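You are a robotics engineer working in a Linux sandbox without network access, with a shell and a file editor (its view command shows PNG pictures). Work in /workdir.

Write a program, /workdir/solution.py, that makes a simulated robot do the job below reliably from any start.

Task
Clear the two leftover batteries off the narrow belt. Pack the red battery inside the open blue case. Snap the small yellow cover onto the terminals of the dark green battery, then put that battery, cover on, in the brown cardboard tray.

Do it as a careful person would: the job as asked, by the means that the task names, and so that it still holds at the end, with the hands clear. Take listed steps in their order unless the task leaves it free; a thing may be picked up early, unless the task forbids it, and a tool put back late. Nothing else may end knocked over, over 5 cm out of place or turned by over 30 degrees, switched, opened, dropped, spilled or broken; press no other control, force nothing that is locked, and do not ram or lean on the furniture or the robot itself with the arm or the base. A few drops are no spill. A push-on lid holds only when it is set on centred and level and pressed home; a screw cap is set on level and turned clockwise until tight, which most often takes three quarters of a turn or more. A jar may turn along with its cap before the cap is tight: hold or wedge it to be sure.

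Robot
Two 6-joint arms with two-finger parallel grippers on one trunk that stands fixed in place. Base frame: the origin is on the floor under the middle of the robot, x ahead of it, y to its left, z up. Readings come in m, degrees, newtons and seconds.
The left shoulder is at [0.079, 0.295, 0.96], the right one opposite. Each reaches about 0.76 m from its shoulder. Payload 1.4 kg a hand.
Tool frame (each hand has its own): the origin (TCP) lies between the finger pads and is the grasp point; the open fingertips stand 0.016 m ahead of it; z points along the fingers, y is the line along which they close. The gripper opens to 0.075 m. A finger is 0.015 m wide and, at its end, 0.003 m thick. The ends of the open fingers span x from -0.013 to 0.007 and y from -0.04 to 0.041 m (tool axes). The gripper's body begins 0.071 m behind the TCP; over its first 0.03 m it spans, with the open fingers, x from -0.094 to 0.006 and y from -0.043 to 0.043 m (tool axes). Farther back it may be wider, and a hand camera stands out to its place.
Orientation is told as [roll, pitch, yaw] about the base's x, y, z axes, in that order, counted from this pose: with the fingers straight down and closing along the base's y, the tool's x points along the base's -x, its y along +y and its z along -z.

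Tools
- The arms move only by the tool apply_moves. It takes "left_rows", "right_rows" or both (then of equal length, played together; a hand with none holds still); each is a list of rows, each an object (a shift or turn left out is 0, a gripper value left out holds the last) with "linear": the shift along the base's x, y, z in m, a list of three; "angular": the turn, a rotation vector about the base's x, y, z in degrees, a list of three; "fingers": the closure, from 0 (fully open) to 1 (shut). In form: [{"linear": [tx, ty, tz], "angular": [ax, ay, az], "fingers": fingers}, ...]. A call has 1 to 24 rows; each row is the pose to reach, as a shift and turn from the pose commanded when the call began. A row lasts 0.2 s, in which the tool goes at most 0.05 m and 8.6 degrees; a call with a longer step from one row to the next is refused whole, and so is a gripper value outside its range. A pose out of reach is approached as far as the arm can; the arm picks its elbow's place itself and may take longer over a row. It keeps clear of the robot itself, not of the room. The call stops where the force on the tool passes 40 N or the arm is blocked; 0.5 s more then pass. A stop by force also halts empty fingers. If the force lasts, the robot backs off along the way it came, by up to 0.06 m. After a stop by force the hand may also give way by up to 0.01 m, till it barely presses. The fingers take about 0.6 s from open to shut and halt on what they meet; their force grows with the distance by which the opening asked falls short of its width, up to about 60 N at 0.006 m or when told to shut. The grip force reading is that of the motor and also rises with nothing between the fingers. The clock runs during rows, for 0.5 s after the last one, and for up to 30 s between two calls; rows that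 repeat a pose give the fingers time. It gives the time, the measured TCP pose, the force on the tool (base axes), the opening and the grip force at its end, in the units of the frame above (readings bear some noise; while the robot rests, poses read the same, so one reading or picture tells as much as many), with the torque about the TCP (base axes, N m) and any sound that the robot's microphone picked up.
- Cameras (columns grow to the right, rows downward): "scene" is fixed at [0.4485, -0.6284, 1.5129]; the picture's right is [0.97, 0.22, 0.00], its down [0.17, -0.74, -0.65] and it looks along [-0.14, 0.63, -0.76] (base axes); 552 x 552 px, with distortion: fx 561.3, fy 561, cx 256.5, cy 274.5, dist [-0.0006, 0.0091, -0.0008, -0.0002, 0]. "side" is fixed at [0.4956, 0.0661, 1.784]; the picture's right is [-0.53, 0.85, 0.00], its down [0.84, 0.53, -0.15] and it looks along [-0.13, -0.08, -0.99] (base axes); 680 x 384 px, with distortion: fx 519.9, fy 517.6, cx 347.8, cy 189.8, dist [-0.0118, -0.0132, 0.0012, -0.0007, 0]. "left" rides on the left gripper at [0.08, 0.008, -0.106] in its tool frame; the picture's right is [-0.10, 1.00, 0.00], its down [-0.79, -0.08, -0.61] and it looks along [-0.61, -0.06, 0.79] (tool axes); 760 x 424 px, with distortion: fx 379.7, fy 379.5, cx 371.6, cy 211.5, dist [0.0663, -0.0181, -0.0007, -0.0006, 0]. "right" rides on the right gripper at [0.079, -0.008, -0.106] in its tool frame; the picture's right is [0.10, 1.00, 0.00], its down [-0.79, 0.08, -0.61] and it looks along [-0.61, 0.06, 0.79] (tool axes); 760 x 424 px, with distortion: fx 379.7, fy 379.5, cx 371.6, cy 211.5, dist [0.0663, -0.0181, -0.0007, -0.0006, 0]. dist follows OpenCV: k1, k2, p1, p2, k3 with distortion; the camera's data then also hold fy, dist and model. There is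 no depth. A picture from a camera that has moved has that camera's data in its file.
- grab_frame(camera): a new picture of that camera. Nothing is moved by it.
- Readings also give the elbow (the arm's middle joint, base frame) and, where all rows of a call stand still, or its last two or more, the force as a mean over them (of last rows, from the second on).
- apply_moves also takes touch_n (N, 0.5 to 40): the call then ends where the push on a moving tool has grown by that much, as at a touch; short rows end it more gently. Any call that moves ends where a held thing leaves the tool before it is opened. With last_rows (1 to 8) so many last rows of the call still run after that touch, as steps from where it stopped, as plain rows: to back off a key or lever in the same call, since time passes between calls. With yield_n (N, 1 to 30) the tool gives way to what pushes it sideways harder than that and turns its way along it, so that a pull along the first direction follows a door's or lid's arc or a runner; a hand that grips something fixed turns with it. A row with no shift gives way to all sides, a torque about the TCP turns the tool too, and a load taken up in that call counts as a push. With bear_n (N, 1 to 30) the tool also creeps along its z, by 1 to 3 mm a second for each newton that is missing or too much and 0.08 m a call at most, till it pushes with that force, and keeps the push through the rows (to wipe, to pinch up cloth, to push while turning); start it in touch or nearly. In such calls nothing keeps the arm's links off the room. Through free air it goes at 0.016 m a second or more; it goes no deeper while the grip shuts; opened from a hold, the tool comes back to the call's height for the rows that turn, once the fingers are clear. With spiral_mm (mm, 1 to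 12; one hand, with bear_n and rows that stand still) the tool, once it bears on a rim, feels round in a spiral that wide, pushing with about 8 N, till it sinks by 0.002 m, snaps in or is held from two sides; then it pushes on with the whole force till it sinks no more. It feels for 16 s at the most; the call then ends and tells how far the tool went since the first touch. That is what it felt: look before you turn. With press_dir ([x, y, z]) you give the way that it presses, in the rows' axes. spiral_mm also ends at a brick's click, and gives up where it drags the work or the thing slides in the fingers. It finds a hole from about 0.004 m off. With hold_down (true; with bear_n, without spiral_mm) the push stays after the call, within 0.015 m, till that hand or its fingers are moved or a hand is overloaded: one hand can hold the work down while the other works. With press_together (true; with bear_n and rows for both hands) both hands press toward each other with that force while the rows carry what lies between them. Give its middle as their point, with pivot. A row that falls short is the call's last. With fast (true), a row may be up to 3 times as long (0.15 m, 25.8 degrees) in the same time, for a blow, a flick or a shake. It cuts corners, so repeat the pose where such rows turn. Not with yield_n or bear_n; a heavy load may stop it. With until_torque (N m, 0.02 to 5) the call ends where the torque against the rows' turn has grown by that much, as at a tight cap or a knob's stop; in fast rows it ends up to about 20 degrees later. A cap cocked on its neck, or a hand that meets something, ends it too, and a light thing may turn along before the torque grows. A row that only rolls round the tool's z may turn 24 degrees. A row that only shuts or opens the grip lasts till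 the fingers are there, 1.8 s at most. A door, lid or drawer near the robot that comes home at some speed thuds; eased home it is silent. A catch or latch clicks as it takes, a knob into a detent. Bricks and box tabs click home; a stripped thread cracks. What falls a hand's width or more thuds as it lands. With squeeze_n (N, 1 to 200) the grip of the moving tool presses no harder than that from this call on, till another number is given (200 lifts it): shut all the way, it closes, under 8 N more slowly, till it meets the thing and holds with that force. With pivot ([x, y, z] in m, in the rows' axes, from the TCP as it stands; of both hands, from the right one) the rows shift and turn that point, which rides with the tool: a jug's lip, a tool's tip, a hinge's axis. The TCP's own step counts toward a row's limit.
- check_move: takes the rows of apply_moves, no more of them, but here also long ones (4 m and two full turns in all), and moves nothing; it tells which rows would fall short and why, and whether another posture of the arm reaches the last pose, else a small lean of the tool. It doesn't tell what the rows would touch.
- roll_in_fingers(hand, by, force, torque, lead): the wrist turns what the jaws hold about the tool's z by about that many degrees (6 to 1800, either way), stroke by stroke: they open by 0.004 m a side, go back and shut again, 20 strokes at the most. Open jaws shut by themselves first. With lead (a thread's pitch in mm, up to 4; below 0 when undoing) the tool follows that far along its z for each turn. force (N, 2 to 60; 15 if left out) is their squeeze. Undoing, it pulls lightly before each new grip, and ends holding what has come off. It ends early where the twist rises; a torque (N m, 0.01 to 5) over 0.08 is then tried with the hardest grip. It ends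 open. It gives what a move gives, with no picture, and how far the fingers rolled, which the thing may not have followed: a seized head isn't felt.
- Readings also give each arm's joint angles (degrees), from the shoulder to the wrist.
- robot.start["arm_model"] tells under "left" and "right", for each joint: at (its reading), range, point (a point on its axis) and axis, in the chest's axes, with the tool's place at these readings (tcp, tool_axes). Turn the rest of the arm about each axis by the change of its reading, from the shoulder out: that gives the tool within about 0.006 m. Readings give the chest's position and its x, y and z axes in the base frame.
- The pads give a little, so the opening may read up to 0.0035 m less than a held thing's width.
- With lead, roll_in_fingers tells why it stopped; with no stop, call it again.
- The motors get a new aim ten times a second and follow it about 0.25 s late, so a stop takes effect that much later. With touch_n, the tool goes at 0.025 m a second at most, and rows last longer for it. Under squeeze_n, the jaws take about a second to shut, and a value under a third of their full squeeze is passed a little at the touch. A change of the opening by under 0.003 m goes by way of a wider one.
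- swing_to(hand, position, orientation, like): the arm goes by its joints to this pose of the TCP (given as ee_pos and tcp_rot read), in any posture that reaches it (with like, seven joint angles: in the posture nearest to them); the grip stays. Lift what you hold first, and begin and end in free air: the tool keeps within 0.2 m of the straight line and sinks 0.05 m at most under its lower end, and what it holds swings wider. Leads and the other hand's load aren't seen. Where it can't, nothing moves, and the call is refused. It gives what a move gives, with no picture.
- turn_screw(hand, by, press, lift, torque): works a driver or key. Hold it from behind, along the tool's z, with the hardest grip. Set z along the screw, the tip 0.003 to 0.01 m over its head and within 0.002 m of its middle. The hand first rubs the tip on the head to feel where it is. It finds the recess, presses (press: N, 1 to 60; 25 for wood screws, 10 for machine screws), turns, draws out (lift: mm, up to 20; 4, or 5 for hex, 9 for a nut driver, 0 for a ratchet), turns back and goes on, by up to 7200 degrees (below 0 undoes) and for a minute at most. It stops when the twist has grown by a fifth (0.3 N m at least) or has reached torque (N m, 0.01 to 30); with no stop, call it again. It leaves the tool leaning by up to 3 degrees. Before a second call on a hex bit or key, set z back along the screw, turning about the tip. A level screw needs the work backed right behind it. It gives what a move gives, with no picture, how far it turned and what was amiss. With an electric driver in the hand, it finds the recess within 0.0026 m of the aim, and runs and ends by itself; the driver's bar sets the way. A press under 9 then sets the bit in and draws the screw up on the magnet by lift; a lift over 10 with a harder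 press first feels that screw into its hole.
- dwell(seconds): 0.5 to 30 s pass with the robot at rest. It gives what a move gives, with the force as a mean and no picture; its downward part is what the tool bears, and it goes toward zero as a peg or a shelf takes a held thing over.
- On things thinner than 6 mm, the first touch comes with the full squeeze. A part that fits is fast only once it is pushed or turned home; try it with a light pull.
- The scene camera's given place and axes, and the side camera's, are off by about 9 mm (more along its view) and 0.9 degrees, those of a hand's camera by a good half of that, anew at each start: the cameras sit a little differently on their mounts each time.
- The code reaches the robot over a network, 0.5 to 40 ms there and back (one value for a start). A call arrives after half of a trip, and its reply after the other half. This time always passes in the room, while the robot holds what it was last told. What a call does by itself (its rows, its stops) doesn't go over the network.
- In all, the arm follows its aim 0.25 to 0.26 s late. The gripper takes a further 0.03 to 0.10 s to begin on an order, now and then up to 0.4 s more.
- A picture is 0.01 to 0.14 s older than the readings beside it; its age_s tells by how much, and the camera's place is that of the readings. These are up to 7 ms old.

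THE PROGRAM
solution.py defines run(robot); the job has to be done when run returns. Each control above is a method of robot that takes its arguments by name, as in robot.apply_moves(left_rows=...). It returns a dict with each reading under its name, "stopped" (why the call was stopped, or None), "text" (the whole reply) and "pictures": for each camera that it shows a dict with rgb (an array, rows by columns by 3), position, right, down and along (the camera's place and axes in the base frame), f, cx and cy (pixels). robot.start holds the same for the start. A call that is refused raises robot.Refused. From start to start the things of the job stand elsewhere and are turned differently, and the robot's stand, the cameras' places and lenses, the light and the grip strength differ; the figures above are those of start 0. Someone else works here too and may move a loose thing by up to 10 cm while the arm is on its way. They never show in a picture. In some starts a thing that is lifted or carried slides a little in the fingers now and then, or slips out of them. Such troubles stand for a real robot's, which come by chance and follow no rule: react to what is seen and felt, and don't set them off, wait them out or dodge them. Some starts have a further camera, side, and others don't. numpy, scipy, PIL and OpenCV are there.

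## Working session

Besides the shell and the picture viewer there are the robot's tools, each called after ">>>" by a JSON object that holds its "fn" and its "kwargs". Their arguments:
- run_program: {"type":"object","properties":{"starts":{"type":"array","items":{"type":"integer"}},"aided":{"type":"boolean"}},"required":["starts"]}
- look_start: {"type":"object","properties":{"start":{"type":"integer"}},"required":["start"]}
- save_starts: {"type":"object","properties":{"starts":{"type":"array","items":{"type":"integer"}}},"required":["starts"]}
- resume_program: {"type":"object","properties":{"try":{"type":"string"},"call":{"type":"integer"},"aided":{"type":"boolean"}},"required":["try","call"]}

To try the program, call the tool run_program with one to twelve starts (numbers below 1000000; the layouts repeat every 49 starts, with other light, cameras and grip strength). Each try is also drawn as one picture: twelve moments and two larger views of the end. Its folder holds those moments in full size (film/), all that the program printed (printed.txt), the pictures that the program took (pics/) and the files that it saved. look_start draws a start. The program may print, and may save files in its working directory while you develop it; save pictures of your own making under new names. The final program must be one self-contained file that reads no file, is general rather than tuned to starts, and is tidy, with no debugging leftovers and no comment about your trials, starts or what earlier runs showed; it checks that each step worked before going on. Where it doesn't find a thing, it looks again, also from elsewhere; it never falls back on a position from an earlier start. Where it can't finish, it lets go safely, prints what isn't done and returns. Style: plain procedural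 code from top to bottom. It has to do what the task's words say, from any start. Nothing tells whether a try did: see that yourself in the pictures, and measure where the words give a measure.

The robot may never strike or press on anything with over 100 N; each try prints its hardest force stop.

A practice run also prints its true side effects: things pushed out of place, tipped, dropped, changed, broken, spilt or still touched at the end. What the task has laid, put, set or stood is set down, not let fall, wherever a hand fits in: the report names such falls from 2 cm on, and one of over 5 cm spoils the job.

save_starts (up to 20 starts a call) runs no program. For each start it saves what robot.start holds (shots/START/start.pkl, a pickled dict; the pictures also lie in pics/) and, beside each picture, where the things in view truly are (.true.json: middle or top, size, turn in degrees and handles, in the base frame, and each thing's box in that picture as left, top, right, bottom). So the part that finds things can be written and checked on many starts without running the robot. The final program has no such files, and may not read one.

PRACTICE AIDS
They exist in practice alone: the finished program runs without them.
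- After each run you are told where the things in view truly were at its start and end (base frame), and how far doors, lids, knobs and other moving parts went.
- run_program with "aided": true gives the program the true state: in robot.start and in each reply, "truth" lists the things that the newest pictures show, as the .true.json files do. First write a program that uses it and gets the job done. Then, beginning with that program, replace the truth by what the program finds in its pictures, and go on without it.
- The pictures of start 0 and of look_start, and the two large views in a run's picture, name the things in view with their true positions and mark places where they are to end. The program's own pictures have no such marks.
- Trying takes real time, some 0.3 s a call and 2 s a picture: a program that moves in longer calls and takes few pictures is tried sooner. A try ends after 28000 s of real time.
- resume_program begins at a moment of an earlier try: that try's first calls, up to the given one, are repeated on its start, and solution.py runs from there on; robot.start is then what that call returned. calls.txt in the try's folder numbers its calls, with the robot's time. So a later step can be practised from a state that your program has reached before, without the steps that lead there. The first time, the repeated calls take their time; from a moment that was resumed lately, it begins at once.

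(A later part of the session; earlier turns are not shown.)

```bash
cd /workdir; cat src/c_vision.py
```

```text
# ---------------------------------------------------------------- seeing

def project(view, points):
    """The pixels of points that are given in the camera's frame."""
    depth = np.maximum(points[..., 2], 0.01)
    x, y = points[..., 0] / depth, points[..., 1] / depth
    k1, k2, p1, p2, k3 = view["dist"]
    r2 = np.minimum(x * x + y * y, 2)
    swell = 1 + r2 * (k1 + r2 * (k2 + r2 * k3)) + 2 * (p1 * y + p2 * x)
    return np.stack([view["f"] * (x * swell + p2 * r2) + view["cx"],
                     view["fy"] * (y * swell + p1 * r2) + view["cy"]], -1)


def sample(image, pixels, order=0):
    return map_coordinates(image, [pixels[..., 1], pixels[..., 0]], order=order)


def shrunk(mask, margin):
    return cv2.erode(np.uint8(mask), np.ones((2 * margin + 1,) * 2, np.uint8)) > 0


def silhouette(view, pose, parts, margin=0):
    """The pixels that convex parts cover, at a pose in the camera's frame."""
    mask = np.zeros(view["rgb"].shape[:2], np.uint8)
    for part in parts:
        pixels = np.clip(project(view, carried(pose, part)), -9999, 9999)
        cv2.fillConvexPoly(mask, cv2.convexHull(pixels.round().astype(np.int32)), 1)
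    return ~shrunk(mask == 0, margin)


def finger_outlines(hand):
    return [(FINGER + Y * ARM[hand]["opening"] / 2) * [1, side, 1] for side in (1, -1)]


def past_the_hand(view):
    """The pixels that the hand does not hide."""
    parts = []
    for finger in finger_outlines(view["hand"]):
        parts += [finger[1:], np.vstack([finger[[0, 1, 6]], finger[[0, 6]] - 0.02 * Z])]
    parts += [prism(100, 200, -75, -71) - 46 * MM * X, prism(100, 110, -75, -61) - 43 * MM * X]
    return ~silhouette(view, expected(view["hand"], "fingers")[0], parts, 3)


def prepare(hand, picture):
    """A picture balanced so that the belt is white, and the pixels in each thing's colour."""
    view = {"fy": picture["f"], "dist": np.zeros(5), **picture, "hand": hand}
    rgb = picture["rgb"].astype(np.float32)
    belt = grid(np.linspace(0.38, 0.8, 85), np.linspace(-0.45, 0.4, 121), [BELT_Z])
    pixels = project(view, carried(inv(camera_pose(hand)), belt))
    colours = np.stack([sample(rgb[..., channel], pixels) for channel in range(3)], -1)
    colours = np.vstack([colours[colours.min(1) > 0], rgb[::60, ::60].reshape(-1, 3) + 1])
    colours = colours[colours.min(1) >= 0.8 * np.percentile(colours.min(1), 92)]
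    white = np.median(colours, 0)
    ARM[hand]["tints"].append(white / white.mean())
    view["rgb"] = rgb / (np.median(ARM[hand]["tints"], 0) * white.mean())
    smooth = cv2.GaussianBlur(view["rgb"], (0, 0), 1.1)
    red, green, blue = cv2.split(smooth)
    hue, vivid, bright = cv2.split(cv2.cvtColor(smooth, cv2.COLOR_RGB2HSV))
    colour = view["colour"] = {
        "tray": (abs(hue - 29) < 9) & (vivid > 0.35),
        "case": (abs(hue - 217) < 12) & (vivid > 0.4),
        "cover": (abs(hue - 48) < 8) & (vivid > 0.5) & (bright > 0.15),
        "green": (abs(hue - 138) < 30) & (vivid > 0.12) & (vivid * bright > 0.035),
        "red": (red - green > np.minimum(0.028, 0.008 + 0.05 * bright)) & (blue - green > 0.3 * (green - red))
        & (red > blue - 0.01),
    }
    dark = (bright < 0.5) & ~colour["tray"] & ~colour["case"] & ~colour["green"]
    greenish = colour["green"] | (green - np.maximum(red, blue) > 0.015) & (bright < 0.7)
    view["inside"] = dict(colour, green=greenish, red=colour["red"] | dark, gap=dark, fingers=dark)
    view["belt"] = (vivid < 0.16) & (bright > 0.5) & ~colour["red"]
    view["channels"], view["mouth"] = (red, green, blue), {name: np.zeros(dark.shape, bool) for name in RIM}
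    return view


def peer_into(view, box):
    """A container's light tints its battery: in there, all that lacks the container's colour counts as that."""
    colour, (red, green, blue) = view["colour"], view["channels"]
    top = SHAPE[box][0][:, 2].max() / MM
    mouth = silhouette(view, expected(view["hand"], box)[0], [prism(*INSIDE[box][0] * 2 / MM, top, top)])
    lining = mouth & colour[box] & view["clear"]
    if lining.sum() < 100 + 0.4 * (mouth & view["clear"]).sum():
        return
    if box == "case":
        name, plain = "red", (blue - red < 0.45 * np.median((blue - red)[lining])) & ~colour["green"]
    else:
        warmth = (red - green) / (red + green + 0.01)
        name, plain = "green", warmth < 0.65 * np.median(warmth[lining])
    colour[name][mouth] = view["inside"][name][mouth] = (plain & ~colour["cover"])[mouth]
    colour[box][mouth] &= ~plain[mouth]
    view["mouth"][name] = mouth


def outline(view, name, pose, parts):
    """Points along a thing's rim in its own frame, the rim's way there, and the points per edge."""
    edges = []
    if name == "fingers":
        first, second = finger_outlines(view["hand"])
        for finger in (first, second[::-1]):
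            edges += [(a, b, []) for a, b in zip(finger, finger[1:])]
    else:
        rays = [carried(pose, part) @ view["camera"][:3, :3].T for part in parts]
        flat = [(ray[:, :2] / np.maximum(-ray[:, 2:], MM) * 1000).astype(np.float32) for ray in rays]
        hulls = [cv2.convexHull(corners, returnPoints=False)[:, 0] for corners in flat]
        for index in range(len(parts) if name == "cover" else 1):
            others = [project(view, carried(pose, part[hull])).astype(np.float32)
                      for part, hull in zip(parts, hulls) if part is not parts[index]]
            corners = parts[index][hulls[index]]
            edges += [(a, b, others) for a, b in zip(corners, np.roll(corners, -1, 0))]
    rows = []
    for a, b, others in edges:
        ends = carried(pose, np.array([a, b]))
        length = view["f"] * norm(np.subtract(*(ends / norm(ends, axis=1, keepdims=True))))
        if length > 6:
            count = min(int(length / 3), 40)
            points = a + np.linspace(2.5 / length, 1 - 2.5 / length, count)[:, None] * (b - a)
            for point, pixel in zip(points, project(view, carried(pose, points)).tolist()):
                if all(cv2.pointPolygonTest(other, pixel, True) < -1.5 for other in others):
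                    rows.append(np.r_[point, (b - a) / norm(b - a), count])
    rows = np.reshape(rows, (-1, 7))
    if name in HOME:    # a battery's glossy side mirrors the belt when it is seen edge on
        eye, half = inv(pose)[:2, 3], parts[0][:, :2].max(0)
        edge_on = abs((abs(eye) - half) / norm(pose[:3, 3]) - 0.11) < 0.11
        rows = rows[~(edge_on & (np.sign(eye) * rows[:, :2] > half - MM)).any(1)]
    return rows[:, :3], rows[:, 3:6], rows[:, 6]


def find_rim(view, name, mix, pixels, normals, window):
    """How far along each normal the picture shows the thing's rim, and whether it does."""
    steps = np.arange(-np.ceil(window) - 3, np.ceil(window) + 3.1, 0.5)
    line = pixels[:, None] + normals[:, None] * steps[:, None]
    beside = normals[:, None, ::-1] * [1, -1]
    colours = [cv2.remap(view["rgb"], np.float32(line + side * beside), None, cv2.INTER_LINEAR) for side in (-1, 0, 1)]
    fall = -2 * gaussian_filter1d(np.mean(colours, 0) @ mix, 1.6, axis=1, order=1)
    inside, clear = sample(view["inside"][name], line), sample(view["clear"], line)
    beyond = ~sample(view["colour"].get(name, view["inside"][name]), line)
    score = fall * (fall >= np.roll(fall, 1, 1)) * (fall >= np.roll(fall, -1, 1)) * (fall > 0.025)
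    score *= (np.roll(inside, 3, 1) | np.roll(inside, 6, 1)) & np.roll(beyond, -6, 1)
    score *= np.roll(clear, 3, 1) & np.roll(clear, -3, 1) & (abs(steps) <= window)
    best = np.clip((score / (1 + (steps / window) ** 2)).argmax(1), 1, len(steps) - 2)
    rows = np.arange(len(best))
    before, peak, after = (fall[rows, best + side] for side in (-1, 0, 1))
    between = 0.25 * (before - after) / np.minimum(before - 2 * peak + after, -1e-9)
    return steps[best] + np.clip(between, -0.5, 0.5), score[rows, best] > 0


def fit(view, name, start, doubt, window):
    """Fit a thing's outline to the picture, from a pose in the camera's frame with this covariance."""
    backdrop = view["colour"]["case"] if name == "red" else (view["channels"][2] < 0.33) & ~view["colour"]["cover"]
    place = view["camera"] @ start
    parts = [carried(inv(place), np.maximum(carried(place, part), [-9, -9, BELT_Z + BELT_NAP]))
             for part in SHAPE.get(name, [])]
    open_to_view = unhidden(view, name)
    pose = start
    for window in np.geomspace(window, 2.5, 5 + int(window / 7)):
        points, ways, counts = outline(view, name, pose, parts)
        pixels = project(view, carried(pose, points))
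        ways = project(view, carried(pose, points + 1e-5 * ways)) - pixels
        normals = ways[:, ::-1] * [-1, 1] / (norm(ways, axis=1, keepdims=True) + 1e-12)
        shown = sample(view["clear"], pixels) & sample(open_to_view, pixels - 3 * normals)
        if shown.sum() < 8:
            return None
        points, normals, counts, pixels = points[shown], normals[shown], counts[shown], pixels[shown]
        mix, halo, roughness = (DARK_RIM if sample(backdrop, pixels + 3 * normals).mean() > 0.15 else RIM)[name]
        offsets, found = find_rim(view, name, mix, pixels, normals, window)
        rim = pixels + normals * (offsets - halo)[:, None]
        blur = np.hypot(0.15, roughness * view["f"] / carried(pose, points)[:, 2])
        for scale in (0.6, 0.3, 0.2):
            poses = nudged(pose, np.vstack([np.zeros(6), 1e-6 * np.eye(6)]))
            misses = ((project(view, carried(poses, points)) - rim) * normals).sum(-1)
            miss, effect = misses[0], (misses[1:] - misses[0]) / 1e-6
            trust = found / (0.3**2 + counts * blur**2 / 2) / (1 + (miss / (scale * window + blur)) ** 2) ** 2
            weight, slope = effect * trust @ effect.T, effect * trust @ miss
            sighting = {"pose": pose, "weight": weight, "slope": slope}
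            pose = nudged(pose, -inv(np.eye(6) + doubt @ weight) @ (doubt @ slope + difference(pose, start)))
    matched = found & (abs(miss) < 1 + 2 * blur)
    overlap = 1.0
    if name in view["colour"]:
        shape = silhouette(view, pose, parts) & open_to_view
        touched = np.any([patch for patch in view["patches"] if (shape & patch).sum() > 0.1 * patch.sum()], 0)
        overlap = (shape & touched).sum() / max((shape | touched).sum(), 1)
    return dict(sighting, score=matched.mean() * overlap, shown=shown.mean())


def unhidden(view, name):
    """The pixels in which neither the hand nor another thing may stand in front of this one."""
    others = np.any([mask for other, mask in view["colour"].items() if other not in (name, "red")], 0)
    return view["clear"] & (~shrunk(others, 1) | shrunk(view["mouth"][name] & ~view["colour"]["cover"], 2))


def hidden(view, name):
    """Whether something stands in front of nearly all of the place where a thing is expected."""
    shape = silhouette(view, expected(view["hand"], name)[0], SHAPE[name])
    return (shape & unhidden(view, name)).sum() < 0.3 * shape.sum()


def colour_shows(view, name):
    """Whether the picture has a small thing's colour where that is expected."""
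    if name not in ANCHOR or name not in ("red", "green", "cover"):
        return False
    pose = expected(view["hand"], name)[0]
    shape = silhouette(view, pose, SHAPE[name]) & unhidden(view, name)
    about = silhouette(view, pose, SHAPE[name], int(2 * MM * view["f"] / norm(pose[:3, 3]))) & view["clear"]
    return view["inside"][name][about].sum() > 0.5 * shape.sum() + 30


def patches(view, name):
    """The largest patches in a thing's colour, with the holes that print and glare leave filled."""
    if name not in view["colour"]:
        return []
    mask = np.uint8(view["colour"][name] & view["clear"])
    mask = cv2.morphologyEx(mask, cv2.MORPH_OPEN, np.ones((3, 3), np.uint8))
    bridge = int(9 * MM * view["f"] / max(view["camera"][2, 3] - BELT_Z, 0.12))
    _, groups = cv2.connectedComponents(cv2.dilate(mask, np.ones((bridge, bridge), np.uint8)))
    groups *= mask
    filled = []
    for group in 1 + np.argsort(-np.bincount(groups.ravel())[1:])[:5]:
        hull = cv2.convexHull(cv2.findNonZero(np.uint8(groups == group)))
        filled.append(cv2.fillConvexPoly(np.zeros_like(mask), hull, 1).astype(bool))
    open_to_view = unhidden(view, name) | (mask > 0)
    return [patch & open_to_view for patch in filled]


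def floor_under(name, point):
    """The height of what a thing at this point would stand on."""
    for box, (half, floor) in INSIDE.items():
        if name not in INSIDE and box in ANCHOR and (abs(carried(inv(pose_of(box)), point)[0, :2]) < half).all():
            return BELT_Z + floor
    return BELT_Z


def belt_middle():
    """Roughly how far ahead the narrow belt runs, going by the things on it."""
    return np.median([pose_of(name)[0, 3] for name in ANCHOR] or [0.5])


def gap_guesses(view):
    """The pose of the longest dark slit that runs between two belts behind the things, if there is one."""
    lines = shift(grid(belt_middle() + np.arange(0, 0.2, 0.002), [0], [BELT_Z + BELT_NAP]))
    lines = lines[:, None] @ turn(Z, np.arange(-10, 11) * DEG)
    pixels = project(view, carried(inv(view["camera"]) @ lines, grid([0], np.linspace(-0.38, 0.38, 100), [0])))
    dark, belt = sample(view["inside"]["gap"] & view["clear"], pixels), sample(view["belt"], pixels)
    slit = (dark & np.roll(belt, 6, 0) & np.roll(belt, -6, 0)).sum(-1)
    return [lines.reshape(-1, 4, 4)[gaussian_filter1d(1.0 * slit, 1.5, 0).argmax()]] if slit.max() > 15 else []


def guesses(view, name):
    """Resting poses at which a thing would cover a patch of its colour, the likeliest first."""
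    eye, to_camera = view["camera"][:3, 3], inv(view["camera"])
    corners = np.vstack(SHAPE[name])
    size = np.sort(np.ptp(corners, axis=0))
    cell = norm(size) / 24
    cells = grid(np.arange(-32, 33), np.arange(-32, 33), [0]) * cell
    votes = np.float32(2 * np.any(view["patches"], 0) - 1) * unhidden(view, name)
    ranked = []
    for patch in view["patches"]:
        rows, columns = np.nonzero(patch)
        ray = view["camera"][:3, :3] @ [columns.mean() - view["cx"], rows.mean() - view["cy"], view["f"]]
        scale = (BELT_Z + size[0] / 2 - eye[2]) / min(ray[2], -1)
        middle = eye + scale * ray
        if len(rows) * scale**2 < 0.2 * size[0] * size[2] or not (0.3 < middle[0] < 0.85 and abs(middle[1]) < 0.6):
            continue
        evidence = sample(votes, project(view, carried(to_camera, middle + cells)), 1).reshape(65, 65)
        for rest in RESTS[name]:
            poses = shift(middle) @ turn(Z, np.arange(0, 180, 10) * DEG) @ rest
            trials = []
            for pose in resting(name, poses, floor_under(name, middle)):
                rays = carried(pose, corners) - eye
                shadow = (eye + rays * (middle[2] - eye[2]) / np.minimum(rays[:, 2:], -MM) - middle) / cell
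                stencil = np.zeros((65, 65), np.float32)
                cv2.fillConvexPoly(stencil, cv2.convexHull(np.int32((shadow[:, 1::-1] + 32) * 16)), 1, shift=4)
                cover = cv2.filter2D(evidence, -1, stencil, borderType=cv2.BORDER_CONSTANT)
                trials.append((cover.max(), shift(cells[cover.argmax()]) @ pose))
            scores = np.array([score for score, _ in trials])
            peaks = np.flatnonzero((scores >= np.roll(scores, 1)) & (scores > np.roll(scores, -1)))
            ranked += [trials[peak] for peak in peaks[np.argsort(-scores[peaks])[:2]]]
    return [pose for score, pose in sorted(ranked, key=lambda trial: -trial[0])[:6] if score > 30]


def standing_doubt(name):
    """How well a thing's pose is known from the mere fact that it rests somewhere."""
    tilt, height = {"green": (1.0, 0.3), "red": (1, 0.6), "cover": (0.3, 0.2), "gap": (0.02, 0.1)}.get(name, (0.3, 0.5))
    return spread(tilt, 0.05 if name == "gap" else 60, 100, height) * ([1, 1, 1, 1, 0, 1] if name == "gap" else 1)


def search(view, name):
    """The best fit of a thing anywhere in the picture, if it is convincing."""
    known = snapshot()
    before = pose_of(name) if name in ANCHOR else UPRIGHT
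    best, in_place = None, name in FOUND and colour_shows(view, name)
    for guess in gap_guesses(view) if name == "gap" else guesses(view, name):
        if np.trace(guess[:3, :3] @ before[:3, :3].T) < 1:
            guess = nudged(guess, np.r_[np.pi * Z, 0, 0, 0])
        believe(name, guess, standing_doubt(name) * [1, 1, 0.2, 0.1, 0.1, 1])
        pose, effect = expected(view["hand"], name)
        window = np.clip(0.1 * norm(np.ptp(SHAPE[name][0], axis=0)) * view["f"] / norm(pose[:3, 3]), 5, 20)
        sighting = fit(view, name, pose, effect @ COVARIANCE @ effect.T, window)
        usual = np.allclose(guess[2, :3], RESTS[name][0][2, :3], atol=0.1)
        elsewhere = norm(guess[:2, 3] - before[:2, 3]) > 30 * MM and not in_place
        enough = 0.15 if name == "gap" else 0.45 if usual and (elsewhere or name in INSIDE) else 0.75
        if sighting and sighting["shown"] > enough:
            sighting["score"] -= 0 if usual else 0.1
            if sighting["score"] > (best["score"] if best else 0.7 if in_place else 0.5):
                best = dict(sighting, guess=shift(guess[:3, 3]) if name == "gap" else guess)
    restore(known)
    return best


def follow(view, name):
    """Fit a thing near where it is expected."""
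    pose, effect = expected(view["hand"], name)
    doubt = effect @ COVARIANCE @ effect.T
    window = 3 + 3 * np.sqrt(doubt[3, 3] + doubt[4, 4]) * view["f"] / norm(pose[:3, 3])
    return fit(view, name, pose, doubt, min(window, 25))


def observe(view, name):
    """Bring what is known of a thing up to date; returns whether the picture shows it."""
    if name == "cover" and capped() and colour_shows(view, name):
        return True
    hand = view["hand"]
    view["camera"] = camera_pose(hand)
    view["patches"] = patches(view, name)
    tracked = name in FOUND or HOLDER.get(name) or name == "fingers"
    near = follow(view, name) if tracked else None
    score = near["score"] if near else 0
    if score < 0.65 and name not in ["fingers"] + load(hand):
        anywhere = search(view, name)
        if anywhere and anywhere["score"] > score + 0.15:
            if name not in FOUND or not fuse(hand, name, anywhere, 25):
                view["puzzling"] |= name in FOUND
                believe(name, anywhere["guess"], standing_doubt(name))
                fuse(hand, name, anywhere, np.inf)
                loosen(name, standing_doubt(name) * (1 - anywhere["shown"]) / 3)
            return True
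    fitted = score > 0.4 and near["shown"] > 0.2
    if fitted and fuse(hand, name, near, 25):
        return True
    view["puzzling"] |= fitted or name in load(hand)
    return tracked and not fitted and colour_shows(view, name)


def note_clutter(view):
    """Count the places where the belt looks bare, and those where something unknown darkens it."""
    unexplained = view["clear"].copy()
    for name in ANCHOR:
        unexplained &= ~silhouette(view, expected(view["hand"], name)[0], SHAPE[name], 3) | (name == "gap")
    places = ROOM_CORNER + CELL * grid(*map(np.arange, ROOM_CELLS), [0])
    pixels = project(view, carried(inv(camera_pose(view["hand"])), places)).reshape(*ROOM_CELLS, 2)
    CLUTTER[:] += sample(unexplained * np.where(view["rgb"].min(2) < 0.35, 1.0, -3.0), pixels)


def examine(hand, picture):
    """Learn all that one picture of a hand's camera tells.

    Where it contradicts what was known, the arm is suspected first, and only then the things.
    """
    view = prepare(hand, picture)
    held = load(hand)
    known = snapshot()
    for looseness in (1, 5):
        restore(known)
        forget((hand, "play"), looseness * ARM_DOUBT["play"])
        view.update(puzzling=False, clear=np.ones(view["belt"].shape, bool))
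        if held:
            loosen(held[0], looseness * SLIDE[held[0]])
        else:
            observe(view, "fingers")
        view["clear"] = past_the_hand(view)
        view["seen"] = {name for name in held if observe(view, name)}
        for name in held:
            view["clear"] &= ~silhouette(view, expected(hand, name)[0], SHAPE[name], 2)
        for name in SHAPE:
            if name not in held and observe(view, name):
                view["seen"].add(name)
            if name in INSIDE and name in view["seen"] | FOUND:
                peer_into(view, name)
        if not view["puzzling"]:
            break
    else:
        UPSETS.append("a puzzling picture")
    FOUND.update(view["seen"])
    note_clutter(view)
    return view
```

```bash
cd /workdir; cat src/d_plan.py src/e_move.py
```

```text
# ---------------------------------------------------------------- planning

JOINT_LOW = np.array([-100, -60, -57, -176, -84, -116]) * DEG
JOINT_HIGH = np.array([100, 110, 70, -6, 84, 116]) * DEG
GAPE = 16 * MM      # how much wider than a thing the fingers open to take it
LET_GO = {"red": 7 * MM, "green": GAPE, "cover": GAPE}      # and to leave it
DETOUR = 5          # the cost of setting a thing down on the way
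HOVER = {"case": 46 * MM, "tray": 90 * MM, "green": 35 * MM}   # how high over its goal a thing is brought
YAWS = turn(Z, np.arange(0, 360, 15) * DEG)


class Setback(Exception):
    """A step did not work out; the job goes on from whatever a fresh look shows."""


def hand_at(place, heading, tilt=0.0):
    return shift(place) @ turn(Z, heading) @ turn(Y, -tilt) @ FINGERS_DOWN


def joints_at(hand, tool):
    """The readings at which the tool truly has these poses."""
    return joints_for(hand, inv(stand_error(hand)) @ tool) - joint_errors(hand)


def joint_room(joints):
    """How far the joints are from their limits. The elbow's angle counts half, as it gains little reach there."""
    return (np.minimum(joints - JOINT_LOW, JOINT_HIGH - joints) * [1, 1, 0.5, 1, 1, 1]).min(-1)


def within_reach(hand, tool):
    """The readings for a pose, with the tool leaning outward as far as the reach demands."""
    outward = (tool[:3, 3] - SHOULDER[hand]) * [1, 1, 0]
    leans = np.outer(np.arange(0, 60) * DEG, np.r_[np.cross(outward, Z) / norm(outward), 0, 0, 0])
    joints = joints_at(hand, nudged(tool, leans))
    return joints[np.argmax(np.minimum(joint_room(joints), 0))]


def hand_points(opening):
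    """Points all over the lower side of a hand, in its tool frame."""
    points = []
    for back in np.arange(0, 80, 10):
        for x in np.linspace(-min(6 + 0.9 * back, 80), 7, 2 + back // 15):
            points += [(x, side * (opening / MM / 2 + out), 16 - back)
                       for side in (-1, 1) for out in (0, np.interp(back, [0, 28, 70], [3, 8, 25]))]
    body = grid(np.linspace(-94, 6, 7), np.linspace(-55, 55, 8), [-68])
    camera = CAMERA / MM + grid([-12, 0, 12], [-30, -15, 0, 15, 30], [-12, 12])
    return np.vstack([points, body, camera]) * MM


def free_space(*ignored):
    """The distance from each cell of the room above the belt to the nearest thing."""
    heights = CLUTTER_HEIGHT * cv2.morphologyEx(np.float32(CLUTTER > 0), cv2.MORPH_OPEN, np.ones((7, 7)))
    for name in SHAPE:
        if name in ANCHOR and name != "gap" and name not in ignored and not HOLDER[name]:
            solids = [np.vstack([carried(pose_of(item), np.vstack(SHAPE[item])) for item in [name] + load(name)])]
            if name in INSIDE:
                solids.append(carried(pose_of(name), prism(*INSIDE[name][0] * 2 / MM, 0, 0)) * [1, 1, 0])
            for solid in solids:
                footprint = cv2.convexHull(np.int32((solid - ROOM_CORNER)[:, 1::-1] / CELL * 16))
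                cv2.fillConvexPoly(heights, footprint, solid[:, 2].max() - BELT_Z, shift=4)
                cv2.polylines(heights, [footprint], True, solids[0][:, 2].max() - BELT_Z, shift=4)
    return distance_transform_edt(heights[..., None] <= np.arange(48) * CELL, CELL) - CELL / 2


def clearance(space, poses, points):
    """How near these points come to any thing, at each of the poses."""
    cells = np.rint((carried(poses, points) - ROOM_CORNER) / CELL).astype(int)
    return space[tuple(np.moveaxis(np.clip(cells, 0, np.array(space.shape) - 1), -1, 0))].min(-1)


def awkwardness(hand, tools, opening, space):
    """A cost for working at each tool pose; endless where it is out of reach or in something's way."""
    room = joint_room(joints_at(hand, tools))
    cost = np.full(room.shape, np.inf)
    usable = (room > 1.5 * DEG) & (tools[..., 2, 2] < -0.3)
    tools, points = tools[usable], hand_points(opening)
    room = np.minimum(room[usable], joint_room(joints_at(hand, raised(tools, 30 * MM))))
    gap = np.minimum(clearance(space, tools, points),
                     carried(tools, points[points[:, 2] < -20 * MM])[..., 2].min(-1) - BELT_Z)
    tilt = -np.arcsin(tools[:, 2, 0])
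    cost[usable] = (np.where(gap > 2 * MM, 12 * np.exp(-gap / (5 * MM)), np.inf)
                    + 3 * np.exp(-room / (6 * DEG)) + ((tilt - 10 * DEG) / (30 * DEG)) ** 2)
    return cost


def body_grips(name, pose):
    """The ways to take a resting thing by two sides: tool poses in its frame, and widths.

    A capped battery is taken the narrowest way only, since the fingers would else pry the cover off.
    """
    bottom, top = np.sort(carried(pose, np.vstack(SHAPE[name]))[:, 2])[[0, -1]]
    lowest = bottom + (0 if name == "cover" else 3.5 * MM)
    size, grips, widths = np.ptp(SHAPE[name][0], axis=0), [], []
    for axis in [axis for axis in np.argsort(size) if abs(pose[2, axis]) < 0.3][:2 - len(load(name))]:
        for side, tilt in grid([0, np.pi], np.arange(-35, 61, 5) * DEG):
            heading = np.arctan2(-pose[0, axis], pose[1, axis]) + side
            tool = hand_at([*pose[:2, 3], top - 19 * MM], heading, tilt) @ shift(-8 * MM * Z)
            grips.append(inv(pose) @ raised(tool, max(lowest - carried(tool, FINGER)[:, 2].min(), 0)))
            widths.append(size[axis])
    return np.reshape(grips, (-1, 4, 4)), np.array(widths)


def rib_grips(name, pose):
    """The ways to take the cover by its rib, with the fingertips standing on its plate."""
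    rib = SHAPE[name][-1]
    grips = np.array([hand_at(0 * Z, heading, tilt) @ shift([-3 * MM * np.sign(tilt), 0, -13 * MM])
                      for heading, tilt in grid([0, np.pi], np.arange(-30, 46, 5) * DEG)])
    grips = raised(grips, rib[:, 2].min() - carried(grips, FINGER)[..., 2].min(-1, keepdims=True))
    return grips, np.full(len(grips), np.ptp(rib[:, 1]))


def handling(poses, grips, widths, space, gape=GAPE):
    """The cost, by hand, pose and grip, of taking or leaving a thing at these poses."""
    cost = np.zeros((len(HANDS), len(poses), len(grips)))
    for index, hand in enumerate(HANDS):
        for width in set(widths):
            tools = poses[:, None] @ grips[widths == width]
            cost[index][:, widths == width] = awkwardness(hand, tools, width + gape, space)
    return cost + (widths / (45 * MM)) ** 2


def taking_cost(name, ways, space):
    """The cost, by hand and grip, of taking a thing from where it is, with the camera's view of it free."""
    pose = pose_of(name)
    eyes = raised(pose @ ways[0], 20 * MM) @ shift(CAMERA)
    sight = clearance(space, np.eye(4), np.linspace(pose[:3, 3], eyes[:, :3, 3], 60, axis=1))
    return handling(pose[None], *ways, space)[:, 0] + 20 * (sight < 5 * MM)


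def cheapest(poses, costs, count=240):
    order = np.argsort(costs)[:count]
    return poses[order], costs[order]


def belt_spots(name, rest):
    """Poses on the narrow belt, and a cost for crowding other things or the belt's edge there."""
    behind = pose_of("gap")[0, 3]
    places = grid(behind - np.arange(0.03, 0.16, 0.025), np.arange(-0.24, 0.25, 0.03), [0])
    places = [place for place in places if floor_under(name, place) == BELT_Z]
    poses = resting(name, (shift(places)[:, None] @ YAWS @ rest).reshape(-1, 4, 4), BELT_Z)
    gap = clearance(free_space(name), shift(poses[:, :3, 3] * [1, 1, 0]), np.zeros((1, 3)))
    edge = np.exp((behind - 0.155 - poses[:, 0, 3]) / 0.02)
    return poses[gap > 38 * MM], (8 * np.exp(-gap / (20 * MM)) + 0.5 * edge)[gap > 38 * MM]


def berths(name, rest):
    """Poses in a battery's container, and a cost for coming near its walls."""
    box = HOME[name]
    half, floor = INSIDE[box]
    places = grid(*(np.linspace(-1, 1, 5)[:, None] * (half - 22 * MM)).T * 0.85, [0])
    poses = (shift(places)[:, None] @ YAWS @ rest).reshape(-1, 4, 4)
    gap = (half - abs(carried(poses, np.vstack(SHAPE[name]))[..., :2])).min((1, 2))
    heading = np.arctan2(pose_of(box)[1, 0], pose_of(box)[0, 0])
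    poses = resting(name, shift(pose_of(box)[:3, 3]) @ turn(Z, heading) @ poses, BELT_Z + floor)
    return poses[gap > 4 * MM], 12 * np.exp(-gap[gap > 4 * MM] / (0.15 * half[1]))


def seats(batteries):
    """The cover's two poses on the green battery, for each pose of that."""
    return (batteries[..., None, :, :] @ turn(Z, np.array([0, np.pi])) @ SEAT).reshape(-1, 4, 4)


def capping_cost(batteries, *gone):
    """The cost of bringing the cover onto the green battery if that stands at these poses."""
    ways = rib_grips("cover", pose_of("cover"))
    cost = taking_cost("cover", ways, free_space("cover", *gone))[:, None]
    cost = cost + 2 * handling(seats(batteries), *ways, free_space("cover", "green"))
    return cost.min((0, 2)).reshape(-1, 2).min(1)


def onward_cost(name, poses, goals, goal_costs):
    """The cost of bringing a thing in one go from each of these poses to the best goal."""
    ways, space = body_grips(name, poses[0]), free_space(name)
    leaving = (handling(goals, *ways, space, LET_GO[name]) + goal_costs[:, None]).min(1, keepdims=True)
    return (handling(poses, *ways, space) + leaving).min((0, 2))


def turning_cost(tools):
    """A slight preference, by hand, for tool poses that the hand is already over."""
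    misses = np.array([difference(tools, tool_pose(hand)) for hand in HANDS])
    return 1 - np.exp(-norm(misses[..., :3], axis=-1) / (12 * DEG) - norm(misses[..., 3:5], axis=-1) / (20 * MM))


def best_grip(name, ways, goals, goal_costs):
    """The cost, hand, grip and width of the best way to take a thing to one of the goals."""
    pose = pose_of(name)
    grips, widths = ways(name, pose)
    cost = taking_cost(name, (grips, widths), free_space(name, HOLDER[name])) + turning_cost(pose @ grips)
    space = free_space(name, "green") if ways is rib_grips else free_space(name)
    cost += (handling(goals, grips, widths, space, LET_GO[name]) + goal_costs[:, None]).min(1)
    hand, grip = np.unravel_index(cost.argmin(), cost.shape)
    return cost.min(), HANDS[hand], grips[grip], widths[grip]


def best_goal(hand, name, goals, goal_costs, space):
    """The goal at which the hand can best leave what it holds."""
    grip = inv(pose_of(name)) @ tool_pose(hand)
    cost = goal_costs + awkwardness(hand, goals @ grip, ARM[hand]["opening"] + LET_GO[name], space)
    cost += turning_cost(goals @ grip)[HANDS.index(hand)]
    if cost.min() == np.inf:
        raise Setback(f"the {hand} hand reaches no place for the {WORDS[name]}")
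    return goals[cost.argmin()]


def route(hand, goal):
    """Joint angles up from here, across and down to the goal, no higher than is needed."""
    start, space = tool_pose(hand), free_space()
    points = np.vstack([hand_points(ARM[hand]["opening"])] + [
        carried(inv(start) @ pose_of(name), np.vstack(SHAPE[name])) for name in load(hand)])
    for height in np.arange(min(start[2, 3], goal[2, 3], BELT_Z + 0.17), BELT_Z + 0.18, 0.01):
        def lifted(tool):
            return within_reach(hand, raised(tool, max(height - tool[2, 3], 0)))
        across = np.linspace(lifted(start), lifted(goal), 9) + joint_errors(hand)
        across = np.array([lifted(tool) for tool in stand_error(hand) @ frames(hand, across)[-1]])
        swept = frames(hand, np.linspace(across[:-1], across[1:], 5) + joint_errors(hand))[-1]
        if clearance(space, stand_error(hand) @ swept, points).min() > 14 * MM:
            break
    return [*across, within_reach(hand, goal)]


# ---------------------------------------------------------------- moving

PARKED = {"left": hand_at([0.3, 0.36, 0.98], 0), "right": hand_at([0.3, -0.36, 0.98], 0)}


def play(robot, hand, rows, **options):
    reply = robot.apply_moves(**{hand + "_rows": rows}, **options)
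    take_readings(reply)
    if reply["stopped"] or "out of reach" in reply["text"]:
        for arm in ARM.values() if reply["stopped"] else [ARM[hand]]:
            arm["aim"] = arm["joints"]
        ARM[hand]["stopped"] = True
        raise Setback(reply["stopped"] or f"the {hand} arm fell short")


def renew_aim(robot, hand):
    """After a stop, command the arm to the pose it stands at, so that its commanded pose is known again."""
    reply = robot.dwell(seconds=0.5)
    ARM[hand]["stopped"] = False
    take_readings(robot.swing_to(hand=hand, position=reply[hand + "_ee_pos"], orientation=reply[hand + "_tcp_rot"],
                                 like=reply[hand + "_joint angles"]))
    ARM[hand]["aim"] = joints_for(hand, read_pose(reply, hand))


def command(robot, hand, aims, stride, pause=1):
    """Lead the commanded pose through these joint angles, by at most stride a row."""
    arm = ARM[hand]
    aims = np.vstack([arm["aim"], aims])
    aims = np.linspace(aims[:-1], aims[1:], 6, axis=1).reshape(-1, 6)
    tools = frames(hand, aims)[-1]
    steps = difference(tools[1:], tools[:-1])
    rows = np.r_[0, np.cumsum(np.maximum(norm(steps[:, 3:], axis=1) / stride, norm(steps[:, :3], axis=1) / (7 * DEG)))]
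    marks = np.r_[np.linspace(0, rows[-1], int(rows[-1]) + 2)[1:], np.full(pause, rows[-1])]
    aims = np.transpose([np.interp(marks, rows, angles) for angles in aims.T])
    for first in range(0, len(aims), 24):
        steps = difference(frames(hand, aims[first:first + 24])[-1], frames(hand, arm["aim"])[-1])
        play(robot, hand, [{"linear": step[3:].tolist(), "angular": (step[:3] / DEG).tolist()} for step in steps])
        arm["aim"] = aims[first + len(steps) - 1]


def drive(robot, hand, path, stride, pause=1):
    """Bring the joints along a path, commanding them ahead by as much as friction holds them back."""
    arm = ARM[hand]
    if joint_room(np.array(path)).min() < -2.5 * DEG:
        raise Setback(f"the {hand} arm cannot reach that far")
    path = np.vstack([arm["joints"], path])
    lead, aims = arm["aim"] - arm["joints"], []
    for joints, step in zip(path[1:], np.diff(path, axis=0)):
        slack = np.maximum(FRICTION_LAG - np.sign(step) * (lead + DROOP), 0)
        lead = lead + np.sign(step) * slack * (1 - np.exp(-abs(step) / FRICTION_LAG))
        aims.append(joints + lead)
    command(robot, hand, aims, stride, pause)


def straight(robot, hand, goal):
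    start = tool_pose(hand)
    step = difference(goal, start)
    parts = np.linspace(0, 1, 2 + int(norm(step[3:]) / (4 * MM)))[1:]
    drive(robot, hand, [within_reach(hand, nudged(start, part * step)) for part in parts], 10 * MM)


def lift(robot, hand, height):
    straight(robot, hand, raised(tool_pose(hand), height))


def travel(robot, hand, goal):
    """Go to a pose in free air, with the other hand out of the way."""
    for other in HANDS:
        if other != hand:
            park(robot, other)
    drive(robot, hand, route(hand, goal), (20 if load(hand) else 30) * MM, 2)


def park(robot, hand):
    if norm(difference(PARKED[hand], tool_pose(hand))[3:]) > 50 * MM:
        drive(robot, hand, route(hand, PARKED[hand]), 30 * MM)


def steer(robot, hand, step):
    """Turn and shift the tool a little. The elbow rests, so that each other joint has a direction of its own."""
    joints = ARM[hand]["joints"]
    tools = frames(hand, joints + joint_errors(hand) + 1e-6 * np.diag([1, 1, 0, 1, 1, 1]))[-1]
    worth = np.array([0.02, 0.02, 0.02, 1, 1, 1])
    change = np.linalg.lstsq((difference(tools, tools[2]) * worth).T / 1e-6, step * worth, rcond=1e-6)[0]
    drive(robot, hand, [joints + change], 4 * MM)


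def press(robot, hand, force):
    """Bear straight down with about this force, and with none to the sides."""
    poses = frames(hand, ARM[hand]["joints"] + joint_errors(hand))
    lead = torques(poses, (poses[-1] @ shift(20 * MM * Z))[:3, 3], -force * Z) / STIFFNESS
    lead[1] += FRICTION_LAG[1] * (force > 0)
    command(robot, hand, [ARM[hand]["joints"] + lead], 6 * MM)


def lower_to(robot, hand, goal, tolerance):
    """Come down to a pose inside a funnel, unless the shoulder's lag tells that something bears the hand."""
    if tool_pose(hand)[2, 3] - goal[2, 3] > 13 * MM:
        straight(robot, hand, raised(goal, 5 * MM))
    for _ in range(20):
        miss = difference(goal, tool_pose(hand))
        aside, above = norm(miss[3:5]), -miss[5]
        if aside < tolerance and above < tolerance or ARM[hand]["aim"][1] - ARM[hand]["joints"][1] > 1.6 * DEG:
            return
        sink = np.clip(0.7 * above - 2 * max(aside - tolerance, 0), 0, 5 * MM)
        steer(robot, hand, np.r_[0.4 * miss[:3], 0.7 * miss[3:5], -sink])


def touch_down(robot, hand, goal):
    """Creep down, over a goal, till the hand sinks no further under a light push."""
    force = 0
    for _ in range(40):
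        before = tool_pose(hand)
        if force:
            press(robot, hand, force)
        else:
            steer(robot, hand, np.r_[0, 0, 0, np.clip(0.6 * difference(goal, before)[3:5], -MM, MM), -1.5 * MM])
        force = force + 1 if before[2, 3] - tool_pose(hand)[2, 3] < (0.5 + 0.3 * force) * MM else 0
        if force > 2:
            return
    raise Setback(f"the {hand} hand feels nothing under it")


def set_fingers(robot, hand, opening):
    if abs(opening - ARM[hand]["opening"]) > 2 * MM:
        play(robot, hand, [{"fingers": float(np.clip(1 - opening / FULL_OPENING, 0, 1))}] * 3, squeeze_n=45)
```

```bash
cd /workdir/dev; cat hook.py foot.py mk.py tr.py t1.py; ls
```

```text
# ==== development hooks ====
_NOTE = {}
class _Lim(float):
    __array_ufunc__ = None
    def __lt__(s, o): _NOTE['s'] = float(o); return float(s) < float(o)
_fuse = fuse
def fuse(hand, name, sighting, limit):
    ok = _fuse(hand, name, sighting, _Lim(limit))
    _NOTE[name] = '%.0f/%.0f s%.0f%s' % (sighting['score'] * 100, sighting['shown'] * 100, _NOTE.get('s', -9), ' NEW' if limit > 1e9 else ' REFUSED' if not ok else '*' if 'guess' in sighting else '')
    return ok
_forget = forget
def forget(key, doubt):
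    if key[1:] == ('play',): _NOTE.clear(); _NOTE['loose'] = doubt[0] > 0.05 * DEG
    _forget(key, doubt)
def _line(v):
    return ('LOOSE ' if _NOTE['loose'] else '') + ' '.join('%s %s' % (n[:3], _NOTE.get(n, 'colour')) for n in SHAPE if n in _NOTE or n in v['seen'])


# ==== development logging ====
import pickle as _pk, time as _tm, traceback as _tb
np.set_printoptions(precision=1, suppress=True, linewidth=200)
_MAXPICS = 85; _LOG = []; _TXT = []; _SUM = []; _print = print
def print(*a):
    l = ' '.join(map(str, a)); _TXT.append(l)
    if any(w in l for w in ('deliver ->','cap ->','survey ->')): _SUM.append(l.replace(' ->','').replace('deliver ','').replace(' left ',':').replace(' upsets ',':'))
    if not l.lstrip().startswith('#') or "['" in l and 'stopped' not in l and 'heard: snap\'' not in l: _print(('#%d ' % len(_LOG) if '#' not in l[:5] else '') + l.strip()[-600:])
class _Tap:
    def __init__(s, r): s.r = r; s.start = r.start; s.Refused = r.Refused; s.truth = {}; s.last = r.start
    def __getattr__(s, n):
        def f(**k):
            if sum(x[0] == 'grab_frame' for x in _LOG) > _MAXPICS: raise RuntimeError('picture budget')
            o = getattr(s.r, n)(**k)
            if n == 'grab_frame':
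                s.truth = {t['name']: t for t in o.get('truth') or [] if 'centre' in t}
                _LOG.append((n, k, dict(o, pictures={c: {a: b for a, b in p.items() if a != 'rgb'} for c, p in o['pictures'].items()}), _pk.dumps((snapshot(), ARM, FOUND, np.int16(CLUTTER), CLICKS))))
            else:
                s.last = o; _LOG.append((n, k, dict(o), {h: ARM[h]['aim'].copy() for h in ARM}))
                extra = [l for l in o['text'].split('\n') if not l.startswith(('left_', 'right_', 'time', 'chest', 'right joints allow', 'left joints allow'))]
                if extra: print('   #%d' % len(_LOG), extra)
            return o
        return f
_examine = examine
def examine(hand, picture):
    c0 = tool_pose(hand); v = _examine(hand, picture)
    print('   #%d' % len(_LOG), hand[0], difference(tool_pose(hand), c0)[3:] * 1e3, _line(v))
    return v
_N={'cover':'terminal cover','green':'used battery','red':'block battery','case':'battery case','tray':'shipping tray'}
def _p(T): return '(%.3f %.3f %.3f h%.0f t%.0f)'%(*T[:3,3],np.degrees(np.arctan2(-T[0,1],T[1,1])),-np.degrees(np.arcsin(T[2,0])))
def _wrap(n,before=None,after=None):
    g=globals()[n]
    def f(*a,**k):
        if before: print('#%d'%len(_LOG),n,before(*a,**k))
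        r=g(*a,**k)
        if after: print('#%d'%len(_LOG),n,'->',after(r,*a,**k))
        return r
    globals()[n]=f
_wrap('best_grip',after=lambda r,name,*a:'%s %.1f %s w%.0f %s'%(name,r[0],r[1],r[3]*1e3,_p(pose_of(name)@r[2])))
_wrap('best_goal',after=lambda r,hand,name,*a:_p(bearing(hand,name,r)))
_m=lambda r,robot,hand,goal,*a:'%s tilt %.1f lag %.1f Fz %s'%(difference(tool_pose(hand),goal)[3:]*1e3,norm(difference(tool_pose(hand),goal)[:3])/DEG,(ARM[hand]['aim']-ARM[hand]['joints'])[1]/DEG,robot.last[hand+'_ft_force'][2])
_wrap('lower_to',after=_m);_wrap('touch_down',after=_m)
_wrap('grasp',after=lambda r,robot,name,*a:'opening %.1f'%(ARM[r]['opening']*1e3))
_wrap('deliver',after=lambda r,robot,name:'%s left %d'%(name,len(undone())));_wrap('cap',after=lambda r,*a:'left %d'%len(undone()));_wrap('survey',after=lambda r,*a:'upsets %d'%len(UPSETS))
_run = run
def run(robot):
    t = _tm.process_time()
    try: _run(_Tap(robot))
    except Exception as e: print(' < '.join('%s:%d' % (f.name, f.lineno) for f in _tb.extract_tb(e.__traceback__)[::-1] if f.name != 'f'), repr(e))
    _print(*_SUM, '| calls', len(_LOG), 'pics', sum(x[0] == 'grab_frame' for x in _LOG), 'cpu %.0f' % (_tm.process_time() - t))
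    if 'offline' not in robot.start: _pk.dump((dict(robot.start), _LOG), open('log.pkl', 'wb'))
    open('trace.txt', 'w').write('\n'.join(_TXT) + '\n')
import sys,glob
src=''.join(open(f).read() for f in sorted(glob.glob('/workdir/src/[a-z]_*.py')))
for f in sys.argv[1:]: src+=open(f).read()
open('/workdir/solution.py','w').write(src.rstrip()+'\n');compile(src,'s','exec');print(src.count('\n'),'lines')
import dis,builtins,types
g={};code=compile(src,'s','exec');exec(code,g);used=set()
def walk(c):
    for i in dis.get_instructions(c):
        if i.opname in('LOAD_GLOBAL','LOAD_NAME'):
            used.add(i.argval)
            if i.argval not in g and not hasattr(builtins,i.argval): print('UNDEFINED',i.argval,c.co_name)
    for k in c.co_consts:
        if isinstance(k,types.CodeType): walk(k)
walk(code);print('unused',[n for n in g if n not in used and n[:2]!='__' and n!='run'])
import sys,glob,re
d=sys.argv[1];d=sorted(glob.glob('/workdir/runs/'+(d if '_' in d else '*_start'+d)))[-1];a,b=int(sys.argv[2]),int(sys.argv[3]);k=0
print('==',d[14:])
for l in open(d+'/trace.txt'):
    m=re.match(r'\s*#(\d+)',l);k=int(m[1]) if m else k
    l=re.sub(r' (gap|tra|cas) \d+/\d+ s-?\d+(?!\d| NEW| REF|\*)','',l.rstrip()) if len(sys.argv)<5 else l.rstrip()
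    if a<=k<=b: print(re.sub(' +',' ',l)[:200])
from lib import *
S=module();np.set_printoptions(precision=1)
for k,c,p,rep,state in pictures(sys.argv[1]):
    setstate(S,state)
    if S.HOLDER.get('cover')==c:
        v=S.examine(c,p());H=S.inv(S.tool_pose(c))@S.pose_of('cover');G=S.pose_of('green')
        print(k,'inhand',H[:3,3]*1e3,np.degrees(H[:2,2]),'green',G[:3,3]*1e3,np.degrees(G[:2,2]),np.degrees(np.arctan2(G[1,0],G[0,0])).round(1),np.degrees(S.joint_errors(c)))
ba.py
ba1.pkl
ba1.py
bench.py
cl.py
common.py
crops.py
crops2.py
e1.py
ed.py
err.py
err2.py
fing.py
foot.py
h0.py
hood.py
hook.py
k1.py
k2.py
kin.py
lag.py
lag2.py
lag3.py
lib.py
m.png
m1.png
m2.png
mk.py
mont.py
pl.py
plan.py
rp.py
scan.py
seg.py
seq.py
show.py
showz.py
t1.py
t2.py
t3.py
t4.py
t5.py
t6.py
t7.py
tr.py
v.py
x1.py
x2.py
x3.py
xh.py
```

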